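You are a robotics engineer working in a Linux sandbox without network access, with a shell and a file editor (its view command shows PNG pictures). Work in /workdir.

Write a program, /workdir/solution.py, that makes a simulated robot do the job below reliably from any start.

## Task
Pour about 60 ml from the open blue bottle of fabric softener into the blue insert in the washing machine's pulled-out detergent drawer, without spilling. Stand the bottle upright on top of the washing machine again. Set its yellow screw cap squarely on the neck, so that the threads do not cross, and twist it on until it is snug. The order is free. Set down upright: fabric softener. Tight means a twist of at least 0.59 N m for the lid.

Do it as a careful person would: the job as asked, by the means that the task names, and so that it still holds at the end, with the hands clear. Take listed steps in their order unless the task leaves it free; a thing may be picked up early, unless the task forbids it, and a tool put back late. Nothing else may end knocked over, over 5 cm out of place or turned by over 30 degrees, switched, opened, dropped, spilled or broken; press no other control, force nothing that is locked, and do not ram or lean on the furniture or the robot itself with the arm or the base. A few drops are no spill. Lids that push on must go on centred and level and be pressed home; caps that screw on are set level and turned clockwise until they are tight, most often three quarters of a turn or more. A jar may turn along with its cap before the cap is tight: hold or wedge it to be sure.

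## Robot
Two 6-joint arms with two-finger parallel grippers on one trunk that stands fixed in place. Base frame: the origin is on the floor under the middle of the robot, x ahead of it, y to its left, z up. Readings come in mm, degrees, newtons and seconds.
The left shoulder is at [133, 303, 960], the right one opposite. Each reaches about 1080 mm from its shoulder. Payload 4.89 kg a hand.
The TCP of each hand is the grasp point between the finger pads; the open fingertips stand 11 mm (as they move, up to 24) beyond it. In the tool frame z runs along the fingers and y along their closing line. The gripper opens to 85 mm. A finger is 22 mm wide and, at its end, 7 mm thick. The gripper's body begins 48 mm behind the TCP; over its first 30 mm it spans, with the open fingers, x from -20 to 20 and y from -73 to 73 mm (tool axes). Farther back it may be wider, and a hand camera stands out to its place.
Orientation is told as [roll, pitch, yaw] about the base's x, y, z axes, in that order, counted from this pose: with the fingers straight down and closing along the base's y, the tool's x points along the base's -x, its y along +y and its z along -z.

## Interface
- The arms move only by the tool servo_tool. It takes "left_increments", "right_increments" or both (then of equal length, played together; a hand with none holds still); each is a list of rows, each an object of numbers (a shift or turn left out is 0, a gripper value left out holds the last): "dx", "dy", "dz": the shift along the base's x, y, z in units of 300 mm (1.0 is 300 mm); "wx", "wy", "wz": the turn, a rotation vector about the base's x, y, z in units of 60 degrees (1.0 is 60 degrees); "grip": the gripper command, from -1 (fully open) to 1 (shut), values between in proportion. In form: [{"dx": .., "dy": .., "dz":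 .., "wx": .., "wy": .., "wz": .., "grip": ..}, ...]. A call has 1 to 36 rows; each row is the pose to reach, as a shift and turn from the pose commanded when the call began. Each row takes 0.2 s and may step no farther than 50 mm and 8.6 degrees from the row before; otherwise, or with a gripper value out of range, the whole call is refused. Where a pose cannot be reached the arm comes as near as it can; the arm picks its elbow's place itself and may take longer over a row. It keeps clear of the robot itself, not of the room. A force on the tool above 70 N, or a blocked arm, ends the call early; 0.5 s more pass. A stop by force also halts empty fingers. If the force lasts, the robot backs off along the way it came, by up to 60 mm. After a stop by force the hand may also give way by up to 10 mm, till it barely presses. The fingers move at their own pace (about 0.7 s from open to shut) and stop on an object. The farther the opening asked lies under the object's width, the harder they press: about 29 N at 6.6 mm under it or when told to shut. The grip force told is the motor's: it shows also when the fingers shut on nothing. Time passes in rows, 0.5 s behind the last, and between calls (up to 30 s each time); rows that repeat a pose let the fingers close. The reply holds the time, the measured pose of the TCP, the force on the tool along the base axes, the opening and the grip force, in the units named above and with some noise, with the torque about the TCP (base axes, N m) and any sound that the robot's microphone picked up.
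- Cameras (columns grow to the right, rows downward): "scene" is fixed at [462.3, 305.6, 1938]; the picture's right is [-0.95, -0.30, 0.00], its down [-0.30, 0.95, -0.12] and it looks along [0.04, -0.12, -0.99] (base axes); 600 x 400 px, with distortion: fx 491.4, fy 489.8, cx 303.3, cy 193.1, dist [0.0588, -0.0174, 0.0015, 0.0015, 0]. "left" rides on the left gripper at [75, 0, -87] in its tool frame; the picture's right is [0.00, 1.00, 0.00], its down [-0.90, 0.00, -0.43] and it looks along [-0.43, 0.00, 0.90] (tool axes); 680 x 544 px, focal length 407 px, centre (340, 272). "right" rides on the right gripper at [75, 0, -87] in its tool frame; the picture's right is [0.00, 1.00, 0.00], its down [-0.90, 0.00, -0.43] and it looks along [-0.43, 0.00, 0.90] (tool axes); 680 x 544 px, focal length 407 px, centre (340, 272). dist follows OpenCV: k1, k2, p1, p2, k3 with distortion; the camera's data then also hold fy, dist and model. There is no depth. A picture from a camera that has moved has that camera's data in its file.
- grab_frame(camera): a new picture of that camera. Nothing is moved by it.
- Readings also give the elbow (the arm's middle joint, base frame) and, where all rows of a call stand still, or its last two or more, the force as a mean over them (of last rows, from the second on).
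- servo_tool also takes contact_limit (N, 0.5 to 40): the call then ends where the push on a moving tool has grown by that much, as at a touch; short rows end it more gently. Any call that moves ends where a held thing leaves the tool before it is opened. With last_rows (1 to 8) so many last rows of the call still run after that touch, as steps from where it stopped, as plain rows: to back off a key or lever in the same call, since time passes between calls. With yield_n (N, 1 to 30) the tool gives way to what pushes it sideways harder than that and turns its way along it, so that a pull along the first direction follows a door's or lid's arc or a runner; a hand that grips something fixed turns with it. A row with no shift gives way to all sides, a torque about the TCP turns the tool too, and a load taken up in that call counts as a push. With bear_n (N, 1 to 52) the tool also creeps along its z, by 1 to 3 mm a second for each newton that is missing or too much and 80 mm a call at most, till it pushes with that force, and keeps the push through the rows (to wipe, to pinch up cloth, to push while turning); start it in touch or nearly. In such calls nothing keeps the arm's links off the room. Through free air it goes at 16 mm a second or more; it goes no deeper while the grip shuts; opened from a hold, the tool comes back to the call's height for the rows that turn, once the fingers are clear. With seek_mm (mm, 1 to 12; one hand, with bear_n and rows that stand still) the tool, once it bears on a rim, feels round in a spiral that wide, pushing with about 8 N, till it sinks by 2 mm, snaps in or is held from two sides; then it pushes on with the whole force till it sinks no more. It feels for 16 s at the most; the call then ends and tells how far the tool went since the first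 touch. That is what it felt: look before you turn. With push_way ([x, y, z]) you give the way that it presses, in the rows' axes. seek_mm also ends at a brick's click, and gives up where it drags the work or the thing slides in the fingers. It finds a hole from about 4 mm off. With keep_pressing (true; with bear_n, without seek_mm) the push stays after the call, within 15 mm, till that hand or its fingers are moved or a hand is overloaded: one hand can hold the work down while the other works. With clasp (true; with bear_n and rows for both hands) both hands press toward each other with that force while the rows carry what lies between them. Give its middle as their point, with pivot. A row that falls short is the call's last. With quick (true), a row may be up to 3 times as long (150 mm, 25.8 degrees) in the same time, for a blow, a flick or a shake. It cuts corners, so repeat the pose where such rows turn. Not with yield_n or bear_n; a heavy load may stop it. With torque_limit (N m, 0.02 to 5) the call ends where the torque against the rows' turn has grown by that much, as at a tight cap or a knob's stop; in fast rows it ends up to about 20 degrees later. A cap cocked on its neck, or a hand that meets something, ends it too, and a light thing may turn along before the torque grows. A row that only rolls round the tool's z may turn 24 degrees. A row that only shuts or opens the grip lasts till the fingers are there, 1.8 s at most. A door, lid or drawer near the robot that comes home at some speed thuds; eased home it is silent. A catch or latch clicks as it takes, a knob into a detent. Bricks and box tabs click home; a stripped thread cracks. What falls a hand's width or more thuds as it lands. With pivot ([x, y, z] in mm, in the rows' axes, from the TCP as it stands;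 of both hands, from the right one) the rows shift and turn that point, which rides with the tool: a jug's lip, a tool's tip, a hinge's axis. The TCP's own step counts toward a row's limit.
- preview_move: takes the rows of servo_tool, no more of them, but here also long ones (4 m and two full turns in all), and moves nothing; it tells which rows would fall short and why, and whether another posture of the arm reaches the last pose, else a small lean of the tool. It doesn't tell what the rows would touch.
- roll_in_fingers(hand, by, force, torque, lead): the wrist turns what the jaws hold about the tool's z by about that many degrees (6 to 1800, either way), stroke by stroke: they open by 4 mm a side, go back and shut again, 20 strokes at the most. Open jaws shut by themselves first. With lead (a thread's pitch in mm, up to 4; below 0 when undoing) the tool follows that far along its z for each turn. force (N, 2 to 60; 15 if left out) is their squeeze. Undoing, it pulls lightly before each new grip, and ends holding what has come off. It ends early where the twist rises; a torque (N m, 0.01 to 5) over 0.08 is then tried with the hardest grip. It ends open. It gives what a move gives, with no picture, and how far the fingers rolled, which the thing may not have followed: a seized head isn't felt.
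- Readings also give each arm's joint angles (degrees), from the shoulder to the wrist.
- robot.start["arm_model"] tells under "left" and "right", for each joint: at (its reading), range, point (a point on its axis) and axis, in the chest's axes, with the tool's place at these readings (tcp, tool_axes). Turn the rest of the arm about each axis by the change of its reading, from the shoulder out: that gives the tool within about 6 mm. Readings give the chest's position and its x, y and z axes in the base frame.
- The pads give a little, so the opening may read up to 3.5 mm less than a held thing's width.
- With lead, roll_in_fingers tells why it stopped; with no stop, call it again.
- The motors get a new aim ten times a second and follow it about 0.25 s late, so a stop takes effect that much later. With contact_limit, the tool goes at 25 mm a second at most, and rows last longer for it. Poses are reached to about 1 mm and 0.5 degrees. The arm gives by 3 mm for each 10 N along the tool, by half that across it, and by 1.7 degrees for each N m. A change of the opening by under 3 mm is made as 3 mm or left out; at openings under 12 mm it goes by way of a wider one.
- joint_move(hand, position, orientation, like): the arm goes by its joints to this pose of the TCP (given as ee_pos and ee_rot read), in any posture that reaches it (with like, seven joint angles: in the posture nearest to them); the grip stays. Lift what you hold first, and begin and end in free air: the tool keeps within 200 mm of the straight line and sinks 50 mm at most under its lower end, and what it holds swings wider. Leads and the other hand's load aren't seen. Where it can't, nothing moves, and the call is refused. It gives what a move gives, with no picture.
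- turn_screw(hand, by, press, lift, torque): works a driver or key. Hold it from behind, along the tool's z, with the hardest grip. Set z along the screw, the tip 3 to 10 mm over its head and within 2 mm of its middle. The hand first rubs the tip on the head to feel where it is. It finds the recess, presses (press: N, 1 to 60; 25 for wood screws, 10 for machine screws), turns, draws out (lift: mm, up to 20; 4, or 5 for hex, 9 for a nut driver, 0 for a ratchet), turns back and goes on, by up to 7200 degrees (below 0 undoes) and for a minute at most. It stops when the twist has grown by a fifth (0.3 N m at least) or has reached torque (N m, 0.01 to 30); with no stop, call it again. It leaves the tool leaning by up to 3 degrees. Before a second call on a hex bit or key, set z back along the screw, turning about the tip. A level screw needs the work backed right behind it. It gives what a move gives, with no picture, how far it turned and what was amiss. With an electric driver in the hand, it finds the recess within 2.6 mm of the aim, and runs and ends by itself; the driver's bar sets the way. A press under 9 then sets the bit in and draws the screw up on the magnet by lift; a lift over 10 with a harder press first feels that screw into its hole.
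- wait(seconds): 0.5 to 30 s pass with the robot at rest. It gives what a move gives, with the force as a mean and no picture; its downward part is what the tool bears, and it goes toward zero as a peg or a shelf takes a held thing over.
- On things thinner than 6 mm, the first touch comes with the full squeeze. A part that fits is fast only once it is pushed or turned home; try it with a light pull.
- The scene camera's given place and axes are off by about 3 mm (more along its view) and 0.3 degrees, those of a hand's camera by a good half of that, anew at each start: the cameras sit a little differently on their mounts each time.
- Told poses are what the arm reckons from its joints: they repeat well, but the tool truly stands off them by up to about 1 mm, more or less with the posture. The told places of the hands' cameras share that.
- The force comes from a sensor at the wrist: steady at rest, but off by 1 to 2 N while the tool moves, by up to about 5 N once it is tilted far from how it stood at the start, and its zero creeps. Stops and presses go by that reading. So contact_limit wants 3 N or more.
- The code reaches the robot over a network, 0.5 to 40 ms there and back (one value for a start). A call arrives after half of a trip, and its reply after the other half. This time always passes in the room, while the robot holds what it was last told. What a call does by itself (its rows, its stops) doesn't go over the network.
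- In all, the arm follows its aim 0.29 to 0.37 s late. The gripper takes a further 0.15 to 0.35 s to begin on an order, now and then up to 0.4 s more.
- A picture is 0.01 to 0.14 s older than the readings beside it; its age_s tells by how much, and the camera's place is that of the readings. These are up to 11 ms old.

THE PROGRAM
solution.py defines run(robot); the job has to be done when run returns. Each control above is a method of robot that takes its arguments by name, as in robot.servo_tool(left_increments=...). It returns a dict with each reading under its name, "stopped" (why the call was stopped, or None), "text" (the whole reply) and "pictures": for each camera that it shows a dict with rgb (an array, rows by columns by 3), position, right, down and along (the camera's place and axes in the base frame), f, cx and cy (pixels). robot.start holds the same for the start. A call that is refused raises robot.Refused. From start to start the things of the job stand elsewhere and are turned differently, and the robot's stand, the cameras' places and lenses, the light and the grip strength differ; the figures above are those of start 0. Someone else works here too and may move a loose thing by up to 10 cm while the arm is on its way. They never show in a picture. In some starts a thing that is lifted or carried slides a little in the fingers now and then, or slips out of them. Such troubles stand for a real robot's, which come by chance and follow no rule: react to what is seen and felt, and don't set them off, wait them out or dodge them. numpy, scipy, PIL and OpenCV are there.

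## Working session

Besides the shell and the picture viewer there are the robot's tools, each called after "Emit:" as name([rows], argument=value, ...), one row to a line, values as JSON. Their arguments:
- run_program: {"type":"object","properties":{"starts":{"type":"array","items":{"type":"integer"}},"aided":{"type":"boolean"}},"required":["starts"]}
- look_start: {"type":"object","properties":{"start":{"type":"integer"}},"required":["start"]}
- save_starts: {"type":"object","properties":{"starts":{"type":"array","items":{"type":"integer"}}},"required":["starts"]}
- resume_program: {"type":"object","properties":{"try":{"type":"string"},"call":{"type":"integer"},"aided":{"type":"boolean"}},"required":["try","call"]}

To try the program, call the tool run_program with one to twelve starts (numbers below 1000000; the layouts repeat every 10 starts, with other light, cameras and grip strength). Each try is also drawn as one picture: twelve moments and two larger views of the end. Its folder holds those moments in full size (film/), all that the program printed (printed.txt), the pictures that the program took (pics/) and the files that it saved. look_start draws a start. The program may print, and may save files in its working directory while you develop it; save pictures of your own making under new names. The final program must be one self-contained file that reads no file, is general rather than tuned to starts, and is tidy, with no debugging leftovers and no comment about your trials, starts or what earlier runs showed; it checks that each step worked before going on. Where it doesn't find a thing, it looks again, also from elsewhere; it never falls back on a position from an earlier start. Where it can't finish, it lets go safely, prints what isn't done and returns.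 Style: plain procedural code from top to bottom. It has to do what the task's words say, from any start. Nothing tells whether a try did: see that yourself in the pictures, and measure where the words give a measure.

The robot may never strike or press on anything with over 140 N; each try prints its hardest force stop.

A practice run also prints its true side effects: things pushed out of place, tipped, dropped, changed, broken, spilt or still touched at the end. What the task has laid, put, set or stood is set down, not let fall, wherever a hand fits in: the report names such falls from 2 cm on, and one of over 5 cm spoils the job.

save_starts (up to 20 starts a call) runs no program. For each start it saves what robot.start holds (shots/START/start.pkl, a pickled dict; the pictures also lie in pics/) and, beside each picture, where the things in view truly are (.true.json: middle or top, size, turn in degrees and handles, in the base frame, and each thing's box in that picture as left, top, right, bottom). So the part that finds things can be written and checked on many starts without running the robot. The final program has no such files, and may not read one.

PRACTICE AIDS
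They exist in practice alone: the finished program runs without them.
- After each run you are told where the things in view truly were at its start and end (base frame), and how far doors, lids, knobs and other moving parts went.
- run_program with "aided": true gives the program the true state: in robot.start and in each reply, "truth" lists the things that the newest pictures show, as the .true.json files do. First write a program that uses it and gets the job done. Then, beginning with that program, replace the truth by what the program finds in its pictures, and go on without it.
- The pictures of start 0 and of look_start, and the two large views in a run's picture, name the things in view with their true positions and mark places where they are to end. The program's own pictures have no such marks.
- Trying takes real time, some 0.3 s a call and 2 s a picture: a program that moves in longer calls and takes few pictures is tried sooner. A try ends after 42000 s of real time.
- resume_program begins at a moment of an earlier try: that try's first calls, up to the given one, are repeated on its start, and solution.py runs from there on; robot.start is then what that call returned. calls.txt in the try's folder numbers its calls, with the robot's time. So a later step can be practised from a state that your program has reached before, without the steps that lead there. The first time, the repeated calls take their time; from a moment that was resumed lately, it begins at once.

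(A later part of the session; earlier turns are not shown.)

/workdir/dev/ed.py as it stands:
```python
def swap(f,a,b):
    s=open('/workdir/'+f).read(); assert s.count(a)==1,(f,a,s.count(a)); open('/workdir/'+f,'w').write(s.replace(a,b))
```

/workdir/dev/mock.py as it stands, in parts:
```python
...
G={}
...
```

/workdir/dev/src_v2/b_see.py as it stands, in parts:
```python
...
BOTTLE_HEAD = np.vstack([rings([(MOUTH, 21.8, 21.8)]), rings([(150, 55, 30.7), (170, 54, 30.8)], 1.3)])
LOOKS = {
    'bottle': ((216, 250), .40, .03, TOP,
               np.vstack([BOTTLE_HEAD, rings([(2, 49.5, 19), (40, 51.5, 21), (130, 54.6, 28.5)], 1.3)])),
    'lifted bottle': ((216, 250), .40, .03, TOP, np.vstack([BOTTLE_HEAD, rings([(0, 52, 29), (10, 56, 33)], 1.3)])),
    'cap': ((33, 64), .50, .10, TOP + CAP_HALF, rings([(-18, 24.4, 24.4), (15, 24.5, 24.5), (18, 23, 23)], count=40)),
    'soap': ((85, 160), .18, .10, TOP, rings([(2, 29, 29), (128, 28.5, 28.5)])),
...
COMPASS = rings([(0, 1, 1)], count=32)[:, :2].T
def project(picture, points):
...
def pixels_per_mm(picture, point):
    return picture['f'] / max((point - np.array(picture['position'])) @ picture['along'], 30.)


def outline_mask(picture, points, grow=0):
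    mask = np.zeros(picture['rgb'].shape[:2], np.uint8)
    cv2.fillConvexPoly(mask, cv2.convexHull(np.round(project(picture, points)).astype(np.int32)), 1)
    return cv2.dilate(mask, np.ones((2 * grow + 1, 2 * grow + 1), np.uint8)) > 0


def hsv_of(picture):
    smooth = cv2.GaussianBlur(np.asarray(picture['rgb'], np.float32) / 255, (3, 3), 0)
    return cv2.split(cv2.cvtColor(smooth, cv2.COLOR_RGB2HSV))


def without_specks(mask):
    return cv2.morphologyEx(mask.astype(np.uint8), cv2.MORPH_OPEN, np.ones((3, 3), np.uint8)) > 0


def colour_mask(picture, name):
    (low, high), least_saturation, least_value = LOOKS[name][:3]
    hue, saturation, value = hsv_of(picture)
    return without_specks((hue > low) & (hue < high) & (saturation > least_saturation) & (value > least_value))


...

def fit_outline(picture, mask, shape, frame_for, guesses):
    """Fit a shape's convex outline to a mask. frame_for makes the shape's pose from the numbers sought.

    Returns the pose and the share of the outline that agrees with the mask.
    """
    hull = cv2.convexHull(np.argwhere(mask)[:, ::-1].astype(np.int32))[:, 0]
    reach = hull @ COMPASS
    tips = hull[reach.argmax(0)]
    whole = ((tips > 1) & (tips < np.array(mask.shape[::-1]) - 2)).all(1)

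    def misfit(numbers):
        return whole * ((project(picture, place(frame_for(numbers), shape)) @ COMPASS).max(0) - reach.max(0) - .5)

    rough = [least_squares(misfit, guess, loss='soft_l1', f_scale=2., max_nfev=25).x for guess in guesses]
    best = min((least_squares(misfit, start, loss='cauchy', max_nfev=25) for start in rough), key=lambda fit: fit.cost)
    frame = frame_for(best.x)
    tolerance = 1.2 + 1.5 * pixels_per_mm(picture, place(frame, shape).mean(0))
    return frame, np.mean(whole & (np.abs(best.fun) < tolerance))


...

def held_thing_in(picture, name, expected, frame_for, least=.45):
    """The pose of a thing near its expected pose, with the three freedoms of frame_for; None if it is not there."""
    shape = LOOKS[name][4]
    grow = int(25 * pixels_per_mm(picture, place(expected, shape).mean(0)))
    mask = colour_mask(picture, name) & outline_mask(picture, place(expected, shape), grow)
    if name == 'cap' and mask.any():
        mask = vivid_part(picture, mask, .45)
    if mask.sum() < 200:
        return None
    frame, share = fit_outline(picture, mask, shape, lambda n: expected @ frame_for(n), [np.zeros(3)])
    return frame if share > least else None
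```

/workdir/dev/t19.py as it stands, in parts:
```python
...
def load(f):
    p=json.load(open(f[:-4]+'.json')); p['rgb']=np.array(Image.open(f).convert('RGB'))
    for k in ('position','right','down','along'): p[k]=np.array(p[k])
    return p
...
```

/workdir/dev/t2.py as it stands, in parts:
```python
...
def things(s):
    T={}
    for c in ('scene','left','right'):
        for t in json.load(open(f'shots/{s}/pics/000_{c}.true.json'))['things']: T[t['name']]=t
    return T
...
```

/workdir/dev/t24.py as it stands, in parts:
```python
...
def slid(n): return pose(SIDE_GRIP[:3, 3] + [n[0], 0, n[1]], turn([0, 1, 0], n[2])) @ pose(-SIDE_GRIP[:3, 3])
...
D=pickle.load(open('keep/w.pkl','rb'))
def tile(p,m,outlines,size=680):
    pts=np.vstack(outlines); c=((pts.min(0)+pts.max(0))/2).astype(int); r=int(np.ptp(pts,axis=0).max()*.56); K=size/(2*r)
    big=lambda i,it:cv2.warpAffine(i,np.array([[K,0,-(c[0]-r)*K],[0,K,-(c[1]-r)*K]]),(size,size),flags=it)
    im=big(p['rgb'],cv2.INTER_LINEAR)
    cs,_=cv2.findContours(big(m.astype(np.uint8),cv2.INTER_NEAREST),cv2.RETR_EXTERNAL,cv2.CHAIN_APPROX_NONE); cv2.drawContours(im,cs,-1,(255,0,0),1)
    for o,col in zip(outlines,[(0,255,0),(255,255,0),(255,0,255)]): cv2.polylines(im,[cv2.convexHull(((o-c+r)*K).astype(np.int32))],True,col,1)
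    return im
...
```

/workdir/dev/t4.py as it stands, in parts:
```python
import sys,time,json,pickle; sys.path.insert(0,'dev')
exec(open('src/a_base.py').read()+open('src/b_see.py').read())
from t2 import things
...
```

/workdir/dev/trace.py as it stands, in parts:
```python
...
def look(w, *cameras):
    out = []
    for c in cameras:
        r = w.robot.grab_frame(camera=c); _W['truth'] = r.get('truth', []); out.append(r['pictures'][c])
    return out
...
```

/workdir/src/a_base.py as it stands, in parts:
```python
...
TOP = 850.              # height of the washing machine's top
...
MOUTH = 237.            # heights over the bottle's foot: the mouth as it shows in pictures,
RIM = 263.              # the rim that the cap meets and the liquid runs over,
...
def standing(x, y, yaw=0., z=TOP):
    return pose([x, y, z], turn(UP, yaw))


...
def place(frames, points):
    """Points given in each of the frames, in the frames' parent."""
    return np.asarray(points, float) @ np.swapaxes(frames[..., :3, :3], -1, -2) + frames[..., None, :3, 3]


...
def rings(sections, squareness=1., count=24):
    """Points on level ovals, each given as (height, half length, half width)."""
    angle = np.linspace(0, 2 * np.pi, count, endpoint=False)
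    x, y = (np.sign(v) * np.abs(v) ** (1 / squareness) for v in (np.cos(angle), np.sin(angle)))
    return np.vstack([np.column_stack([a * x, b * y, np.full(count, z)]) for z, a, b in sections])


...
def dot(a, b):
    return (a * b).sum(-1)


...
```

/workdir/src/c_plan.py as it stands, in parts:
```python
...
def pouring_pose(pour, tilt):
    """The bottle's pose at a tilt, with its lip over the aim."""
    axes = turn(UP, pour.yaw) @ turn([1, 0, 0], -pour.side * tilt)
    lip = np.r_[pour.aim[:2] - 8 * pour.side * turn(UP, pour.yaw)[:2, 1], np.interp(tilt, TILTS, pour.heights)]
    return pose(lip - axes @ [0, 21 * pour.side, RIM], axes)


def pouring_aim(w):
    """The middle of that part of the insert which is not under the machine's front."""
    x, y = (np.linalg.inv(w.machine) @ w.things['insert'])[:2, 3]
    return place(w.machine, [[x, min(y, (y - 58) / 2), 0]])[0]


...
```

View /tmp/a.png

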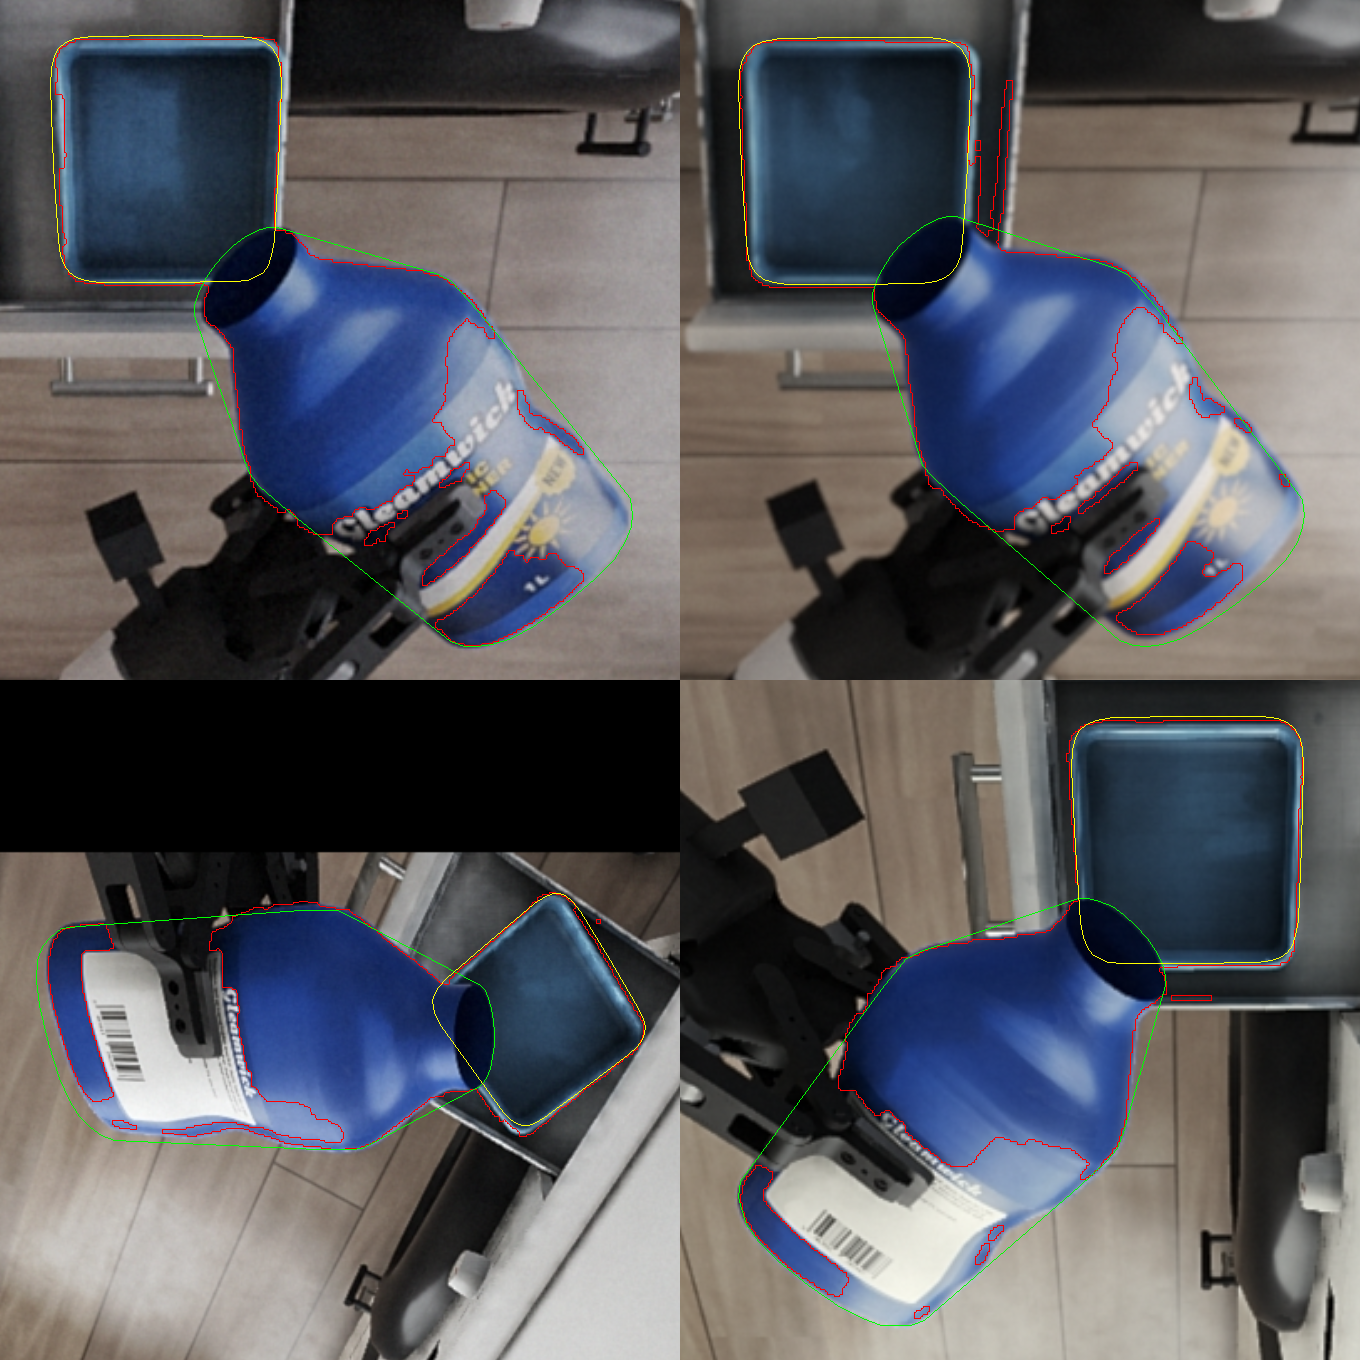

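```bash
cd /workdir; cat > /tmp/e.py <<'E'
import sys; sys.path.insert(0,'dev')
from ed import swap
f='src/b_see.py'
swap(f,'''def fit_outline(picture, mask, shape, frame_for, guesses):
    """Fit a shape's convex outline to a mask. frame_for makes the shape's pose from the numbers sought.

    Returns the pose and the share of the outline that agrees with the mask.
    """
    hull = cv2.convexHull(np.argwhere(mask)[:, ::-1].astype(np.int32))[:, 0]
    reach = hull @ COMPASS
    tips = hull[reach.argmax(0)]
    whole = ((tips > 1) & (tips < np.array(mask.shape[::-1]) - 2)).all(1)

    def misfit(numbers):
        return whole * ((project(picture, place(frame_for(numbers), shape)) @ COMPASS).max(0) - reach.max(0) - .5)
''','''def tips_of(mask):
    """The pixel of a mask that lies farthest out, for each direction of the compass."""
    hull = cv2.convexHull(np.argwhere(mask)[:, ::-1].astype(np.int32))[:, 0]
    return hull[(hull @ COMPASS).argmax(0)]


def fit_outline(picture, mask, shape, frame_for, guesses, doubtful=False):
    """Fit a shape's convex outline to a mask, which may go on into a doubtful area.

    frame_for makes the shape's pose from the numbers sought. Returns the pose and the share of the outline that agrees.
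    """
    tips = tips_of(mask)
    least, most = dot(tips, COMPASS.T), dot(tips_of(mask | doubtful), COMPASS.T)
    whole = ((tips > 1) & (tips < np.array(mask.shape[::-1]) - 2)).all(1)

    def misfit(numbers):
        reach = (project(picture, place(frame_for(numbers), shape)) @ COMPASS).max(0) - .5
        return whole * (reach - np.clip(reach, least, most))
''')
swap(f,'''def held_thing_in(picture, name, expected, frame_for, least=.45):
    """The pose of a thing near its expected pose, with the three freedoms of frame_for; None if it is not there."""
    shape = LOOKS[name][4]
    grow = int(25 * pixels_per_mm(picture, place(expected, shape).mean(0)))
    mask = colour_mask(picture, name) & outline_mask(picture, place(expected, shape), grow)
''','''def seen_near(picture, name, expected, frame_for, least=.45, neighbour=None):
    """The pose of a thing near its expected pose, with the three freedoms of frame_for; None if it is not there.

    Within the outline of the neighbour's points the picture does not count.
    """
    shape = LOOKS[name][4]
    points = place(expected, shape)
    near = outline_mask(picture, points, int(25 * pixels_per_mm(picture, points.mean(0))))
    doubtful = near & (neighbour is not None and outline_mask(picture, neighbour, 2))
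    mask = colour_mask(picture, name) & near & ~doubtful
''')
swap(f,"lambda n: expected @ frame_for(n), [np.zeros(3)])","lambda n: expected @ frame_for(n), [np.zeros(3)], doubtful)")
E
python /tmp/e.py; sed -i 's/held_thing_in/seen_near/g' src/*.py dev/trace.py dev/mock.py
cat > dev/t25.py <<'E'
import sys; sys.path.insert(0,'dev')
from t24 import *
import t19
L=LOOKS['lifted bottle']
_f=G['fit_outline']; S={}
def f(*a):
    r=_f(*a); S['s']=r[1]; S['m']=a[1]; S['f']=r[0]; return r
G['fit_outline']=f
PICS={53:['068','096','121','144','166'],54:['074','102','129','155','178'],56:['065','094','121','146'],59:['073','102','125']}
TILT={53:[69.9,70.2,70.3,70.2,70.0],54:[70.5,70.2,70.4,70.3,70.5],56:[69.4,69.4,69.1,69.2],59:[68.8,68.8,69.1]}
def go(look,show=False):
  LOOKS['lifted bottle']=look; tiles=[]; tot=[]
  for s in PICS:
    import copy
    w=copy.deepcopy(D[s]); out=[]
    for a,t in zip(PICS[s],TILT[s]):
        exp=pouring_pose(w.pour,t); p=load(f'keep/{s}/pics/{a}_left.png')
        ins=seen_near(p,'insert',w.things['insert'],lambda n:standing(*n,0),0,place(exp,look[4])); si=S['s']; w.things['insert']=ins; w.pour.aim=pouring_aim(w)
        b=seen_near(p,'lifted bottle',exp,slid,0,place(ins,LOOKS['insert'][4])); tot.append(S['s'])
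        out.append('%.2f %s %.2f %s'%(si,ins[:2,3].round(),S['s'],(place(np.linalg.inv(exp)@b,[[0,0,60],[0,0,RIM]])-[[0,0,60],[0,0,RIM]]).flat[[0,3,5]]))
    tiles.append(tile(p,S['m'],[project(p,place(b,look[4])),project(p,place(ins,LOOKS['insert'][4]))]))
    if show: print(s,' | '.join(out))
  print(look[:3],np.mean(tot).round(2),np.min(tot))
  if show: Image.fromarray(np.vstack([np.hstack(tiles[:2]),np.hstack(tiles[2:])])).save('/tmp/a.png')
if __name__=='__main__':
  go(L,True)
  for c in (((210,250),.2,.15),((210,250),.25,.15),((212,250),.25,.1),((210,250),.15,.2)): go((*c,*L[3:]))
  for foot in ([(0,50,27),(10,54,31)],[(2,50,27),(10,54,30)],[(3,52,26),(12,54,29)],[(3,50,24),(12,54,28)]):
    print(foot); go(((210,250),.2,.15,TOP,np.vstack([BOTTLE_HEAD,rings(foot,1.3)])))
E
python dev/t25.py
```

```text
53 0.88 [523.  -5.] 0.69 [-5.7  1.5  9.3] | 0.84 [523.  -5.] 0.78 [-3.1 -0.3  3.9] | 0.88 [523.  -6.] 0.75 [-7.1  7.5  8. ] | 0.84 [525.  -4.] 1.00 [-2.7  0.6  6.5] | 0.81 [525.  -4.] 0.75 [-9.6  3.8  7.7]
54 0.66 [508.  -6.] 0.81 [ 1.8  0.6 13. ] | 0.66 [506.  -7.] 0.62 [-5.8 -0.5 15.6] | 0.66 [506.  -7.] 0.69 [-3.4  8.3 11.7] | 0.69 [506.  -7.] 0.91 [ 3.5 -0.8 12.2] | 0.69 [506.  -7.] 0.84 [ 1.8 -2.2 13.1]
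56 0.66 [493.  19.] 0.94 [-2.5 -3.3 17.5] | 0.72 [494.  20.] 0.94 [-4.4 -0.8 12.3] | 0.66 [494.  19.] 0.94 [-4.5 -0.8 11.6] | 0.66 [494.  19.] 0.91 [-8.5 -6.1 11.8]
59 0.75 [451.  -8.] 0.81 [ 0.7 -1.3  2.7] | 0.75 [451.  -8.] 0.81 [-0.1 -1.3  3.3] | 0.75 [452.  -8.] 0.84 [-0.5 -1.8  3.5]
((216, 250), 0.4, 0.03) 0.83 0.625
((210, 250), 0.2, 0.15) 0.92 0.6875
((210, 250), 0.25, 0.15) 0.92 0.65625
((212, 250), 0.25, 0.1) 0.96 0.78125
((210, 250), 0.15, 0.2) 0.95 0.78125
[(0, 50, 27), (10, 54, 31)]
((210, 250), 0.2, 0.15) 0.87 0.65625
[(2, 50, 27), (10, 54, 30)]
((210, 250), 0.2, 0.15) 0.86 0.65625
[(3, 52, 26), (12, 54, 29)]
((210, 250), 0.2, 0.15) 0.85 0.65625
[(3, 50, 24), (12, 54, 28)]
((210, 250), 0.2, 0.15) 0.8 0.59375
```

```bash
cd /workdir; cat > dev/t26.py <<'E'
import sys; sys.path.insert(0,'dev')
from t25 import *
C=[]
for s,t,a,b in CASES:
    w=D[s]; exp=pouring_pose(w.pour,t); p=load(f'keep/{s}/pics/{a}_left.png')
    h,sa,v=hsv_of(p); near=outline_mask(p,place(exp,L[4]),25); ins=outline_mask(p,place(w.things['insert'],LOOKS['insert'][4]),25)
    m=(colour_mask(p,'bottle')&ins&outline_mask(p,place(exp,L[4]),12)|without_specks((h>208)&(h<250)&(sa>.17)&(v>.15))&~ins)&near
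    C.append((p,exp,m,dot(tips_of(m),COMPASS.T)+.5))
def shape(x): return np.vstack([rings([(MOUTH,21.8,21.8)]),rings([(x[0],x[1],x[2]),(x[0]+8,x[3],x[4]),(x[5],x[6],30.7),(x[7],x[8],30.7),(185,x[9],28)],1.3)])
x0=np.array([2,50,26,55,30,150,55,170,54,46.])
def res(x):
    return np.concatenate([(project(p,place(exp@slid(x[10+3*k:13+3*k]),shape(x)))@COMPASS).max(0)-r for k,(p,exp,m,r) in enumerate(C)]+[.15*(x[:10]-x0)])
r=least_squares(res,np.r_[x0,np.zeros(12)],loss='soft_l1'); print(r.x[:10],r.x[10:].reshape(4,3)); print(r.fun[:128].reshape(4,32).round().astype(int))
tiles=[tile(p,m,[project(p,place(exp@slid(r.x[10+3*k:13+3*k]),shape(r.x)))]) for k,(p,exp,m,_) in enumerate(C)]
Image.fromarray(np.vstack([np.hstack(tiles[:2]),np.hstack(tiles[2:])])).save('/tmp/b.png')
for c in (((208,250),.17,.15),((212,250),.2,.12)): go((*c,TOP,shape(r.x)),True)
E
python dev/t26.py
```

```text
[ 17.2  50.   26.   54.9  44.  150.   55.  169.8  55.9  46. ] [[-0.5 -0.9 -0.7]
 [ 3.9  1.3  0. ]
 [-1.3  6.7  0. ]
 [ 0.4 -0.5 -0. ]]
[[ -1  -1   0   1   0   0  -1  -1   0  -1   0   0  -1   0   0   1   1   1   0  -1  -2  -2  -2  -1   1   1   0   1   0   0   0  -1]
 [  1   1   2   4   3   0  -1  -1   1   1   1   2  -4  -2  -1   0   0   0   1   2   3   3   1  -5 -10 -14 -11   2   2  -1  -1   0]
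 [  1   0   0   0   1   0  -1   0   0   0   1   1   3   3   3   1   0  -1   0  -1   0   0   1   2  -1   1   0   0   0   0   0   0]
 [ -1  -1   0   1   0  -1  -1  -2  -1   0   1  -1  -1  -1  -2  -2  -1  -1   0   1   0   0   1   0   0   0  -1  -1   0  -1   0   0]]
53 0.88 [523.  -5.] 1.00 [ 0.1 -3.2 -1.5] | 0.84 [523.  -5.] 1.00 [-1.3  1.1 -3.1] | 0.88 [523.  -6.] 1.00 [-1.   2.5 -1.6] | 0.84 [525.  -4.] 1.00 [-1.2  0.4 -3.1] | 0.81 [525.  -4.] 0.75 [-3.9 -1.8 -2.3]
54 0.66 [508.  -6.] 0.69 [5.6 9.9 7.6] | 0.66 [506.  -7.] 0.78 [ 1.8 -2.2  6.8] | 0.66 [506.  -7.] 0.78 [4.4 2.  6.7] | 0.69 [506.  -7.] 0.78 [5.5 2.4 6. ] | 0.69 [506.  -7.] 0.81 [4.7 2.4 5.9]
56 0.66 [493.  19.] 0.84 [-1.8 -1.4  8.2] | 0.72 [494.  20.] 0.84 [-3.7  1.8  3.9] | 0.66 [494.  19.] 0.81 [-3.5  2.3  3.1] | 0.66 [494.  19.] 0.84 [-7.8 -7.7  3. ]
59 0.75 [451.  -8.] 1.00 [ 0.5  0.2 -2.3] | 0.75 [451.  -8.] 1.00 [-0.5  1.8  0.3] | 0.75 [452.  -8.] 1.00 [-0.9 -0.2 -1.4]
((208, 250), 0.17, 0.15) 0.88 0.6875
53 0.88 [523.  -5.] 1.00 [ 0. -3. -1.] | 0.84 [523.  -5.] 1.00 [-1.5  0.5 -2.4] | 0.88 [523.  -6.] 1.00 [-1.1  2.6 -1.5] | 0.84 [525.  -4.] 1.00 [-1.4  1.  -2.2] | 0.81 [525.  -4.] 1.00 [-4.  -1.6 -1.6]
54 0.66 [508.  -6.] 0.81 [ 4.  -0.3  4.7] | 0.66 [506.  -7.] 0.97 [ 1.3 -2.4  5.3] | 0.66 [506.  -7.] 0.97 [3.9 0.9 4.7] | 0.69 [506.  -7.] 1.00 [5.2 2.1 4.2] | 0.69 [506.  -7.] 0.97 [3.9 0.5 4.2]
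56 0.66 [493.  19.] 0.94 [-1.8 -1.   8.5] | 0.72 [494.  20.] 1.00 [-3.8  1.2  3.2] | 0.66 [494.  19.] 0.84 [-3.7  1.5  3.1] | 0.66 [494.  19.] 1.00 [-7.8 -7.7  2.6]
59 0.75 [451.  -8.] 1.00 [ 0.3  0.1 -0.5] | 0.75 [451.  -8.] 1.00 [-0.5  0.6  1. ] | 0.75 [452.  -8.] 1.00 [-1.1  0.7 -0.2]
((212, 250), 0.2, 0.12) 0.97 0.8125
```

View /tmp/a.png

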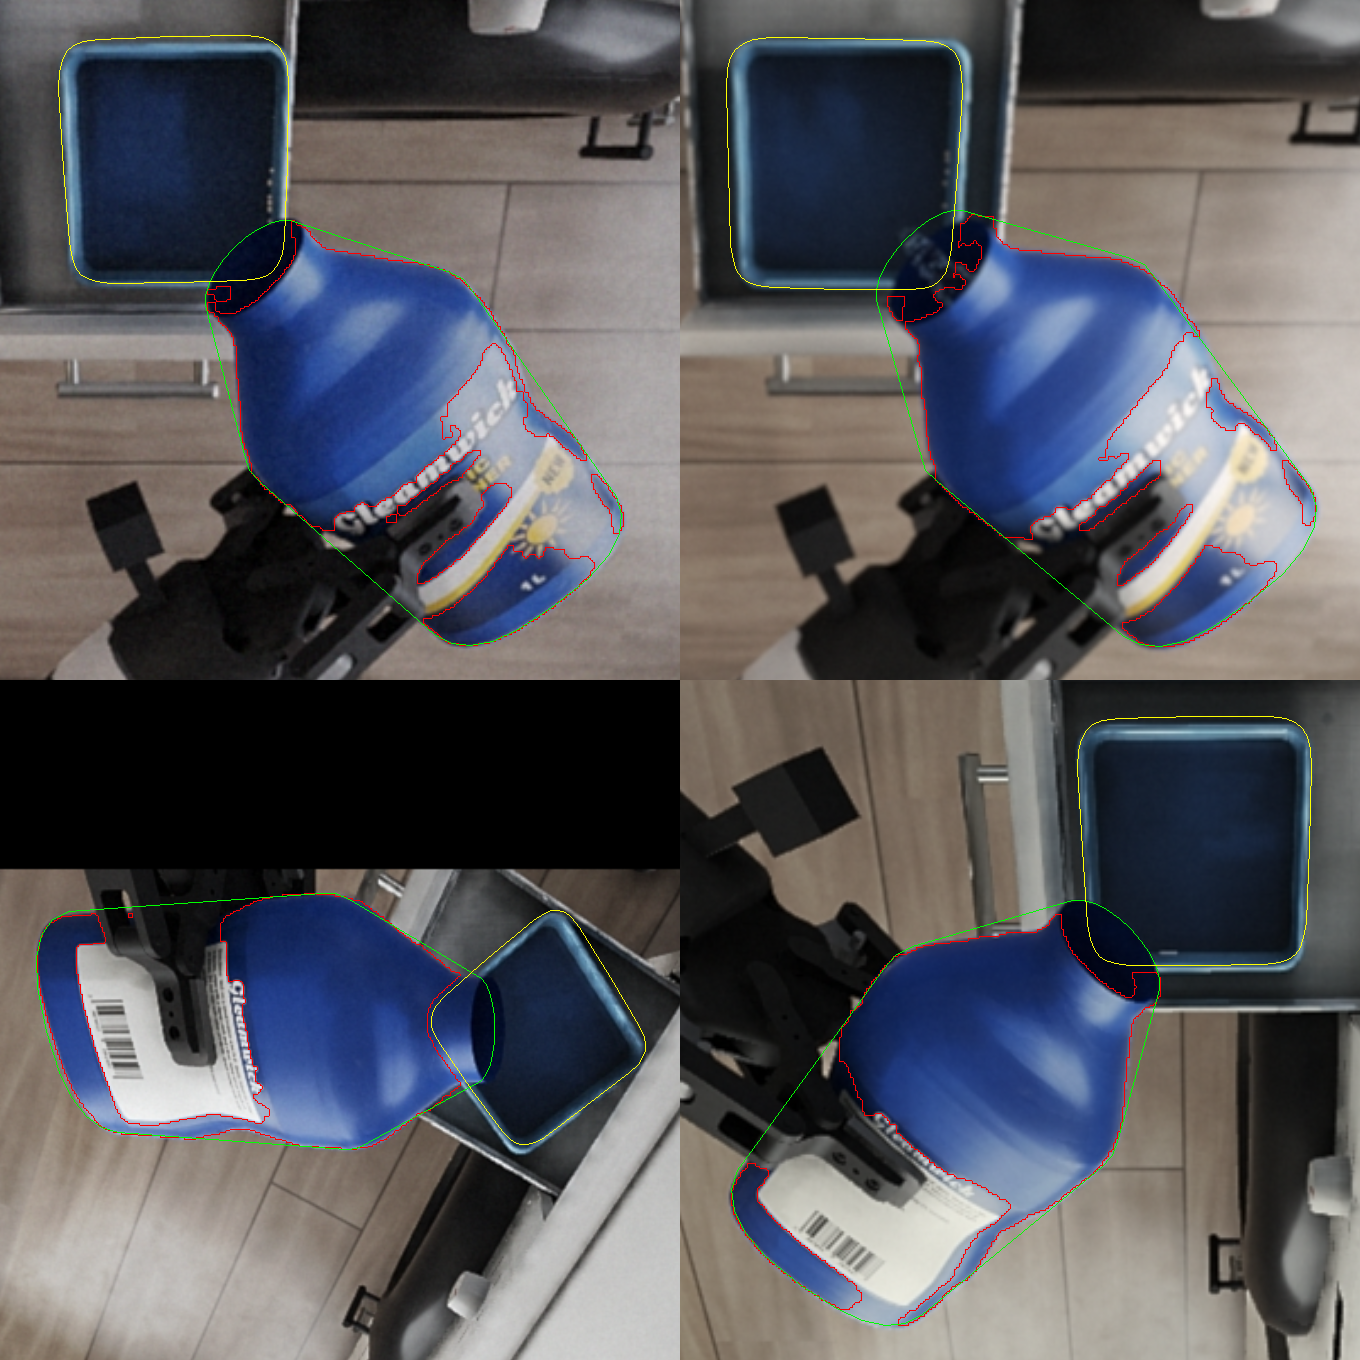

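```bash
cd /workdir; cat > dev/t27.py <<'E'
import sys; sys.path.insert(0,'dev')
from t25 import *
head=np.vstack([rings([(MOUTH, 21.8, 21.8)]), rings([(150, 55, 30.7), (170, 55.5, 30.8)], 1.3)])
for H in (BOTTLE_HEAD,):
  for foot,sq in (([(2,49.5,19),(40,51.5,21)],1.3),([(4,50,22),(16,54,29)],1.3),([(4,48,22),(16,54,31)],1.6),([(6,50,24),(18,55,31)],1.5),([(8,52,27),(20,56,32)],1.3),([(3,47,21),(14,54,29)],1.3)):
    print(foot,sq); go(((212,250),.2,.12,TOP,np.vstack([H,rings(foot,sq)])),True)
E
python dev/t27.py | sed -e 's/[01]\.[0-9]* \[[0-9]*\. *-\?[0-9]*\.\] //g'; cat dev/simdose.py; time python dev/simdose.py
```

```text
[(2, 49.5, 19), (40, 51.5, 21)] 1.3
53 0.66 [ 4.1 -3.9 -1.1] | 0.66 [ 3.  -0.5 -2.1] | 0.66 [ 3.1  1.7 -1.6] | 0.66 [ 3.1  0.3 -2.7] | 0.66 [ 0.3 -2.7 -1.4]
54 0.50 [9.1 5.1 6.3] | 0.66 [ 4.3 -1.1  1.8] | 0.66 [7.3 1.7 1.8] | 0.69 [ 8.   4.1 -0.2] | 0.66 [7.  1.5 1.2]
56 0.72 [-1.9  3.8  4.6] | 0.81 [-3.6  5.6 -1.7] | 0.62 [-3.5  6.2 -2.3] | 0.75 [ -9.6 -10.4  -2. ]
59 0.66 [-3.6  2.3  1.4] | 0.66 [-4.5  2.1  1.7] | 0.62 [-4.2  4.9 -1.3]
((212, 250), 0.2, 0.12) 0.66 0.5
[(4, 50, 22), (16, 54, 29)] 1.3
53 0.62 [ 1.5 -2.3 -0.8] | 0.59 [ 0.4  0.6 -2. ] | 0.66 [ 0.9  2.7 -1.5] | 0.66 [ 0.6  1.3 -2.6] | 0.59 [-2.2 -1.3 -1.3]
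54 0.56 [5.2 2.3 1.2] | 0.81 [2.5 0.2 1.1] | 0.81 [5.3 2.7 1.8] | 0.81 [ 6.5  4.8 -0.1] | 0.81 [5.2 2.9 0.5]
56 0.81 [-0.8  1.9  4.3] | 0.91 [-2.7  4.6 -1.3] | 0.75 [-3.4 -2.8 -2.4] | 0.84 [ -8.3 -11.7  -1.9]
59 0.62 [-0.5  1.3  1.5] | 0.62 [-1.4  1.   1.7] | 0.59 [-1.3  3.1 -1.5]
((212, 250), 0.2, 0.12) 0.71 0.5625
[(4, 48, 22), (16, 54, 31)] 1.6
53 0.88 [ 0.2 -2.5 -1.5] | 0.81 [-0.8  0.8 -2.3] | 0.81 [-0.6  3.1 -1.6] | 0.81 [-0.6  1.7 -2.8] | 0.88 [-3.5 -1.1 -1.8]
54 0.69 [ 3.6 -2.6  3. ] | 0.88 [ 1.6 -2.   5. ] | 0.84 [4.3 1.4 4.7] | 0.88 [5.5 2.6 3.7] | 0.88 [4.2 0.8 4.2]
56 0.78 [-0.9  1.9  9.1] | 0.88 [-3.   1.6  3.3] | 0.75 [-3.1  1.   2.9] | 0.88 [ -7.9 -11.    2.2]
59 0.81 [ 0.7  1.3 -0.1] | 0.84 [-0.5  0.6  1.3] | 0.81 [-0.5  2.7 -1.6]
((212, 250), 0.2, 0.12) 0.83 0.6875
[(6, 50, 24), (18, 55, 31)] 1.5
53 0.88 [-0.  -2.5 -1.5] | 0.84 [-1.3  0.9 -2.2] | 0.78 [-0.7  3.1 -1.7] | 0.78 [-0.9  1.8 -2.7] | 0.84 [-3.8 -1.1 -1.7]
54 0.66 [ 3.7 -0.9  2.5] | 0.88 [ 1.5 -0.9  3.6] | 0.84 [4.3 3.  3. ] | 0.84 [5.5 4.7 1.8] | 0.88 [4.2 2.1 2.7]
56 0.81 [-1.   3.7  7.6] | 0.88 [-3.1  4.2  1.6] | 0.72 [-3.7 -0.3  0.5] | 0.91 [ -7.9 -11.5   0.7]
59 0.78 [1.  0.7 0.6] | 0.81 [-0.1  0.4  1.4] | 0.78 [-0.1  3.  -2.4]
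((212, 250), 0.2, 0.12) 0.82 0.65625
[(8, 52, 27), (20, 56, 32)] 1.3
53 0.94 [-0.2 -2.5 -1.5] | 0.81 [-1.5  0.9 -2.2] | 0.78 [-0.8  3.2 -1.7] | 0.78 [-1.1  1.8 -2.7] | 0.81 [-3.9 -1.1 -1.7]
54 0.66 [4.2 3.  1.9] | 0.88 [1.4 0.5 1.8] | 0.84 [4.2 3.  2.2] | 0.84 [5.4 5.3 0.7] | 0.88 [4.1 3.3 1.1]
56 0.84 [-1.1  2.6  6.6] | 0.88 [-3.1  4.6  1. ] | 0.75 [-3.6 -1.3  0.2] | 0.84 [ -8.1 -11.5   0.2]
59 0.75 [1.2 0.6 0.7] | 0.78 [-0.   0.4  1.4] | 0.75 [ 0.   3.  -2.4]
((212, 250), 0.2, 0.12) 0.81 0.65625
[(3, 47, 21), (14, 54, 29)] 1.3
53 0.69 [ 1.3 -2.2 -0.9] | 0.59 [ 0.2  0.6 -2. ] | 0.66 [ 0.7  2.8 -1.5] | 0.66 [ 0.4  1.4 -2.6] | 0.66 [-2.4 -1.2 -1.3]
54 0.66 [4.8 2.5 1.1] | 0.84 [2.2 0.2 1.5] | 0.81 [5.  2.8 1.8] | 0.81 [6.1 4.9 0.1] | 0.84 [4.8 3.  0.8]
56 0.75 [-0.6  2.3  5.4] | 0.88 [-2.5  3.9 -0.5] | 0.78 [-3.3 -2.8 -1.9] | 0.84 [ -8.1 -12.   -1.8]
59 0.66 [-0.4  1.3  1.4] | 0.66 [-1.3  1.   1.6] | 0.66 [-1.1  3.4 -2.3]
((212, 250), 0.2, 0.12) 0.73 0.59375
import sys,glob,numpy as np
G={}
exec(''.join(open(f).read() for f in sorted(glob.glob('src/[a-f]_*.py'))),G)
from types import SimpleNamespace as NS
def trial(seed,verbose=False,sd=.6,mean=89.6):
    r=np.random.default_rng(seed)
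    S=NS(th=0.,p=0.,q=0.,on=False,t=0.,bf=0.,bt=0.,awake=0,gain=r.uniform(.85,1.2),passes=0,on0=r.normal(mean,sd),slope=r.uniform(44,54),hist=[0.]*7,live=0,err=0)
    w=NS(pour=NS(holder='right'),reply={'time_s':0,'right_finger_gap':61},poured=0.,things={},tare=-455,gap=61)
    def adv(dt,goal):
        n=round(dt/.05); a=S.hist[-1]
        for k in range(n):
            S.hist.append(a+(goal-a)*(k+1)/n); S.th=S.hist[-7]+S.err
            h=(S.th-S.on0)*S.slope-S.p
            if abs(S.hist[-7]-S.hist[-8])>.02: S.awake=1.8
            S.awake-=.05
            if h>12: S.on=S.on or S.awake>0
            if h<-8 or (S.awake<0 and S.q<10.5): S.on=False
            want=S.gain*np.interp(h,[-8,0,35,60,90,110,143,190,300],[5,7,11,15,18,24,39,55,90])*S.on
            S.q+=(want-S.q)*.05/(.1 if want>S.q else .42); S.p+=S.q*.05; S.t+=.05; S.live+=.05*(S.th>84)
    def reply(): w.reply={'time_s':S.t,'right_finger_gap':61,'right_mean force':[0,0,(S.p-.15*S.q+S.bf+r.normal(0,1.2))*.0098]}; S.L=-(S.p+S.bt+r.normal(0,3.8))
    def through(w,ts):
        adv(.1,S.hist[-1])
        if ts[0]<80 and max(ts)>85: S.passes+=1; S.err=r.normal(0,.2)
        for t in ts: adv(.2,t)
        adv(.55,ts[-1]); S.bf=r.normal(0,26); S.bt=r.normal(0,4.7); reply()
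        if verbose: print('%.1f max %.2f p %.0f q %.0f est %.0f'%(S.t,max(ts),S.p,S.q,w.poured),len(ts))
    def servo(w,h,rows):
        adv(.85,S.hist[-1]); reply()
        if verbose: print('%.1f   still p %.0f q %.0f'%(S.t,S.p,S.q))
    tb=r.normal(0,1.5)
    def weigh(w,n): adv(2,S.hist[-1]); return -S.p+r.normal(0,6/n**.5)
    G.update(tilt_through=through,servo=servo,load_on=lambda w:S.L+tb,tilt_of=lambda w:S.hist[-1],weigh=weigh)
    for n in ('carry_bottle','pouring_pose','go_watch','aim_at_insert','check_hold'): G[n]=lambda *a:True
    try: G['pour_into_insert'](w)
    except G['Trouble']: pass
    return S.p,S.passes,S.live
if __name__=='__main__':
  for mean in (88.6,89.1,89.6,90.1,90.6,92):
    x=np.array([trial(s,mean=mean,sd=.4) for s in range(400)]); print(mean,'mean %.1f sd %.1f'%(x[:,0].mean(),x[:,0].std()),np.percentile(x[:,0],[0,1,5,25,50,75,95,99,100]).round(),np.bincount(x[:,1].astype(int)),'live %.1f'%x[:,2].mean())
  if len(sys.argv)>1:
    for s in range(3): trial(s,True,0,89.2+.6*s); print()
88.6 mean 61.7 sd 5.4 [51. 52. 54. 58. 61. 65. 71. 77. 85.] [  0 182 177  41] live 6.9
89.1 mean 61.8 sd 5.1 [50. 52. 54. 58. 62. 65. 70. 75. 87.] [  0  81 251  67   1] live 8.8
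89.6 mean 61.5 sd 5.0 [49. 52. 54. 58. 61. 65. 70. 77. 78.] [  0  17 267 105  11] live 10.5
90.1 mean 61.0 sd 4.6 [51. 52. 54. 58. 61. 64. 69. 73. 76.] [  0   2 170 188  40] live 12.8
90.6 mean 61.8 sd 5.2 [50. 52. 54. 58. 62. 65. 71. 76. 78.] [  0   0  63 262  71   4] live 15.3
92 mean 61.5 sd 4.9 [48. 52. 53. 58. 61. 65. 69. 74. 78.] [  0   0   0  42 288  66   4] live 22.2
real	0m9.876s
user	0m10.004s
sys	0m0.044s
```

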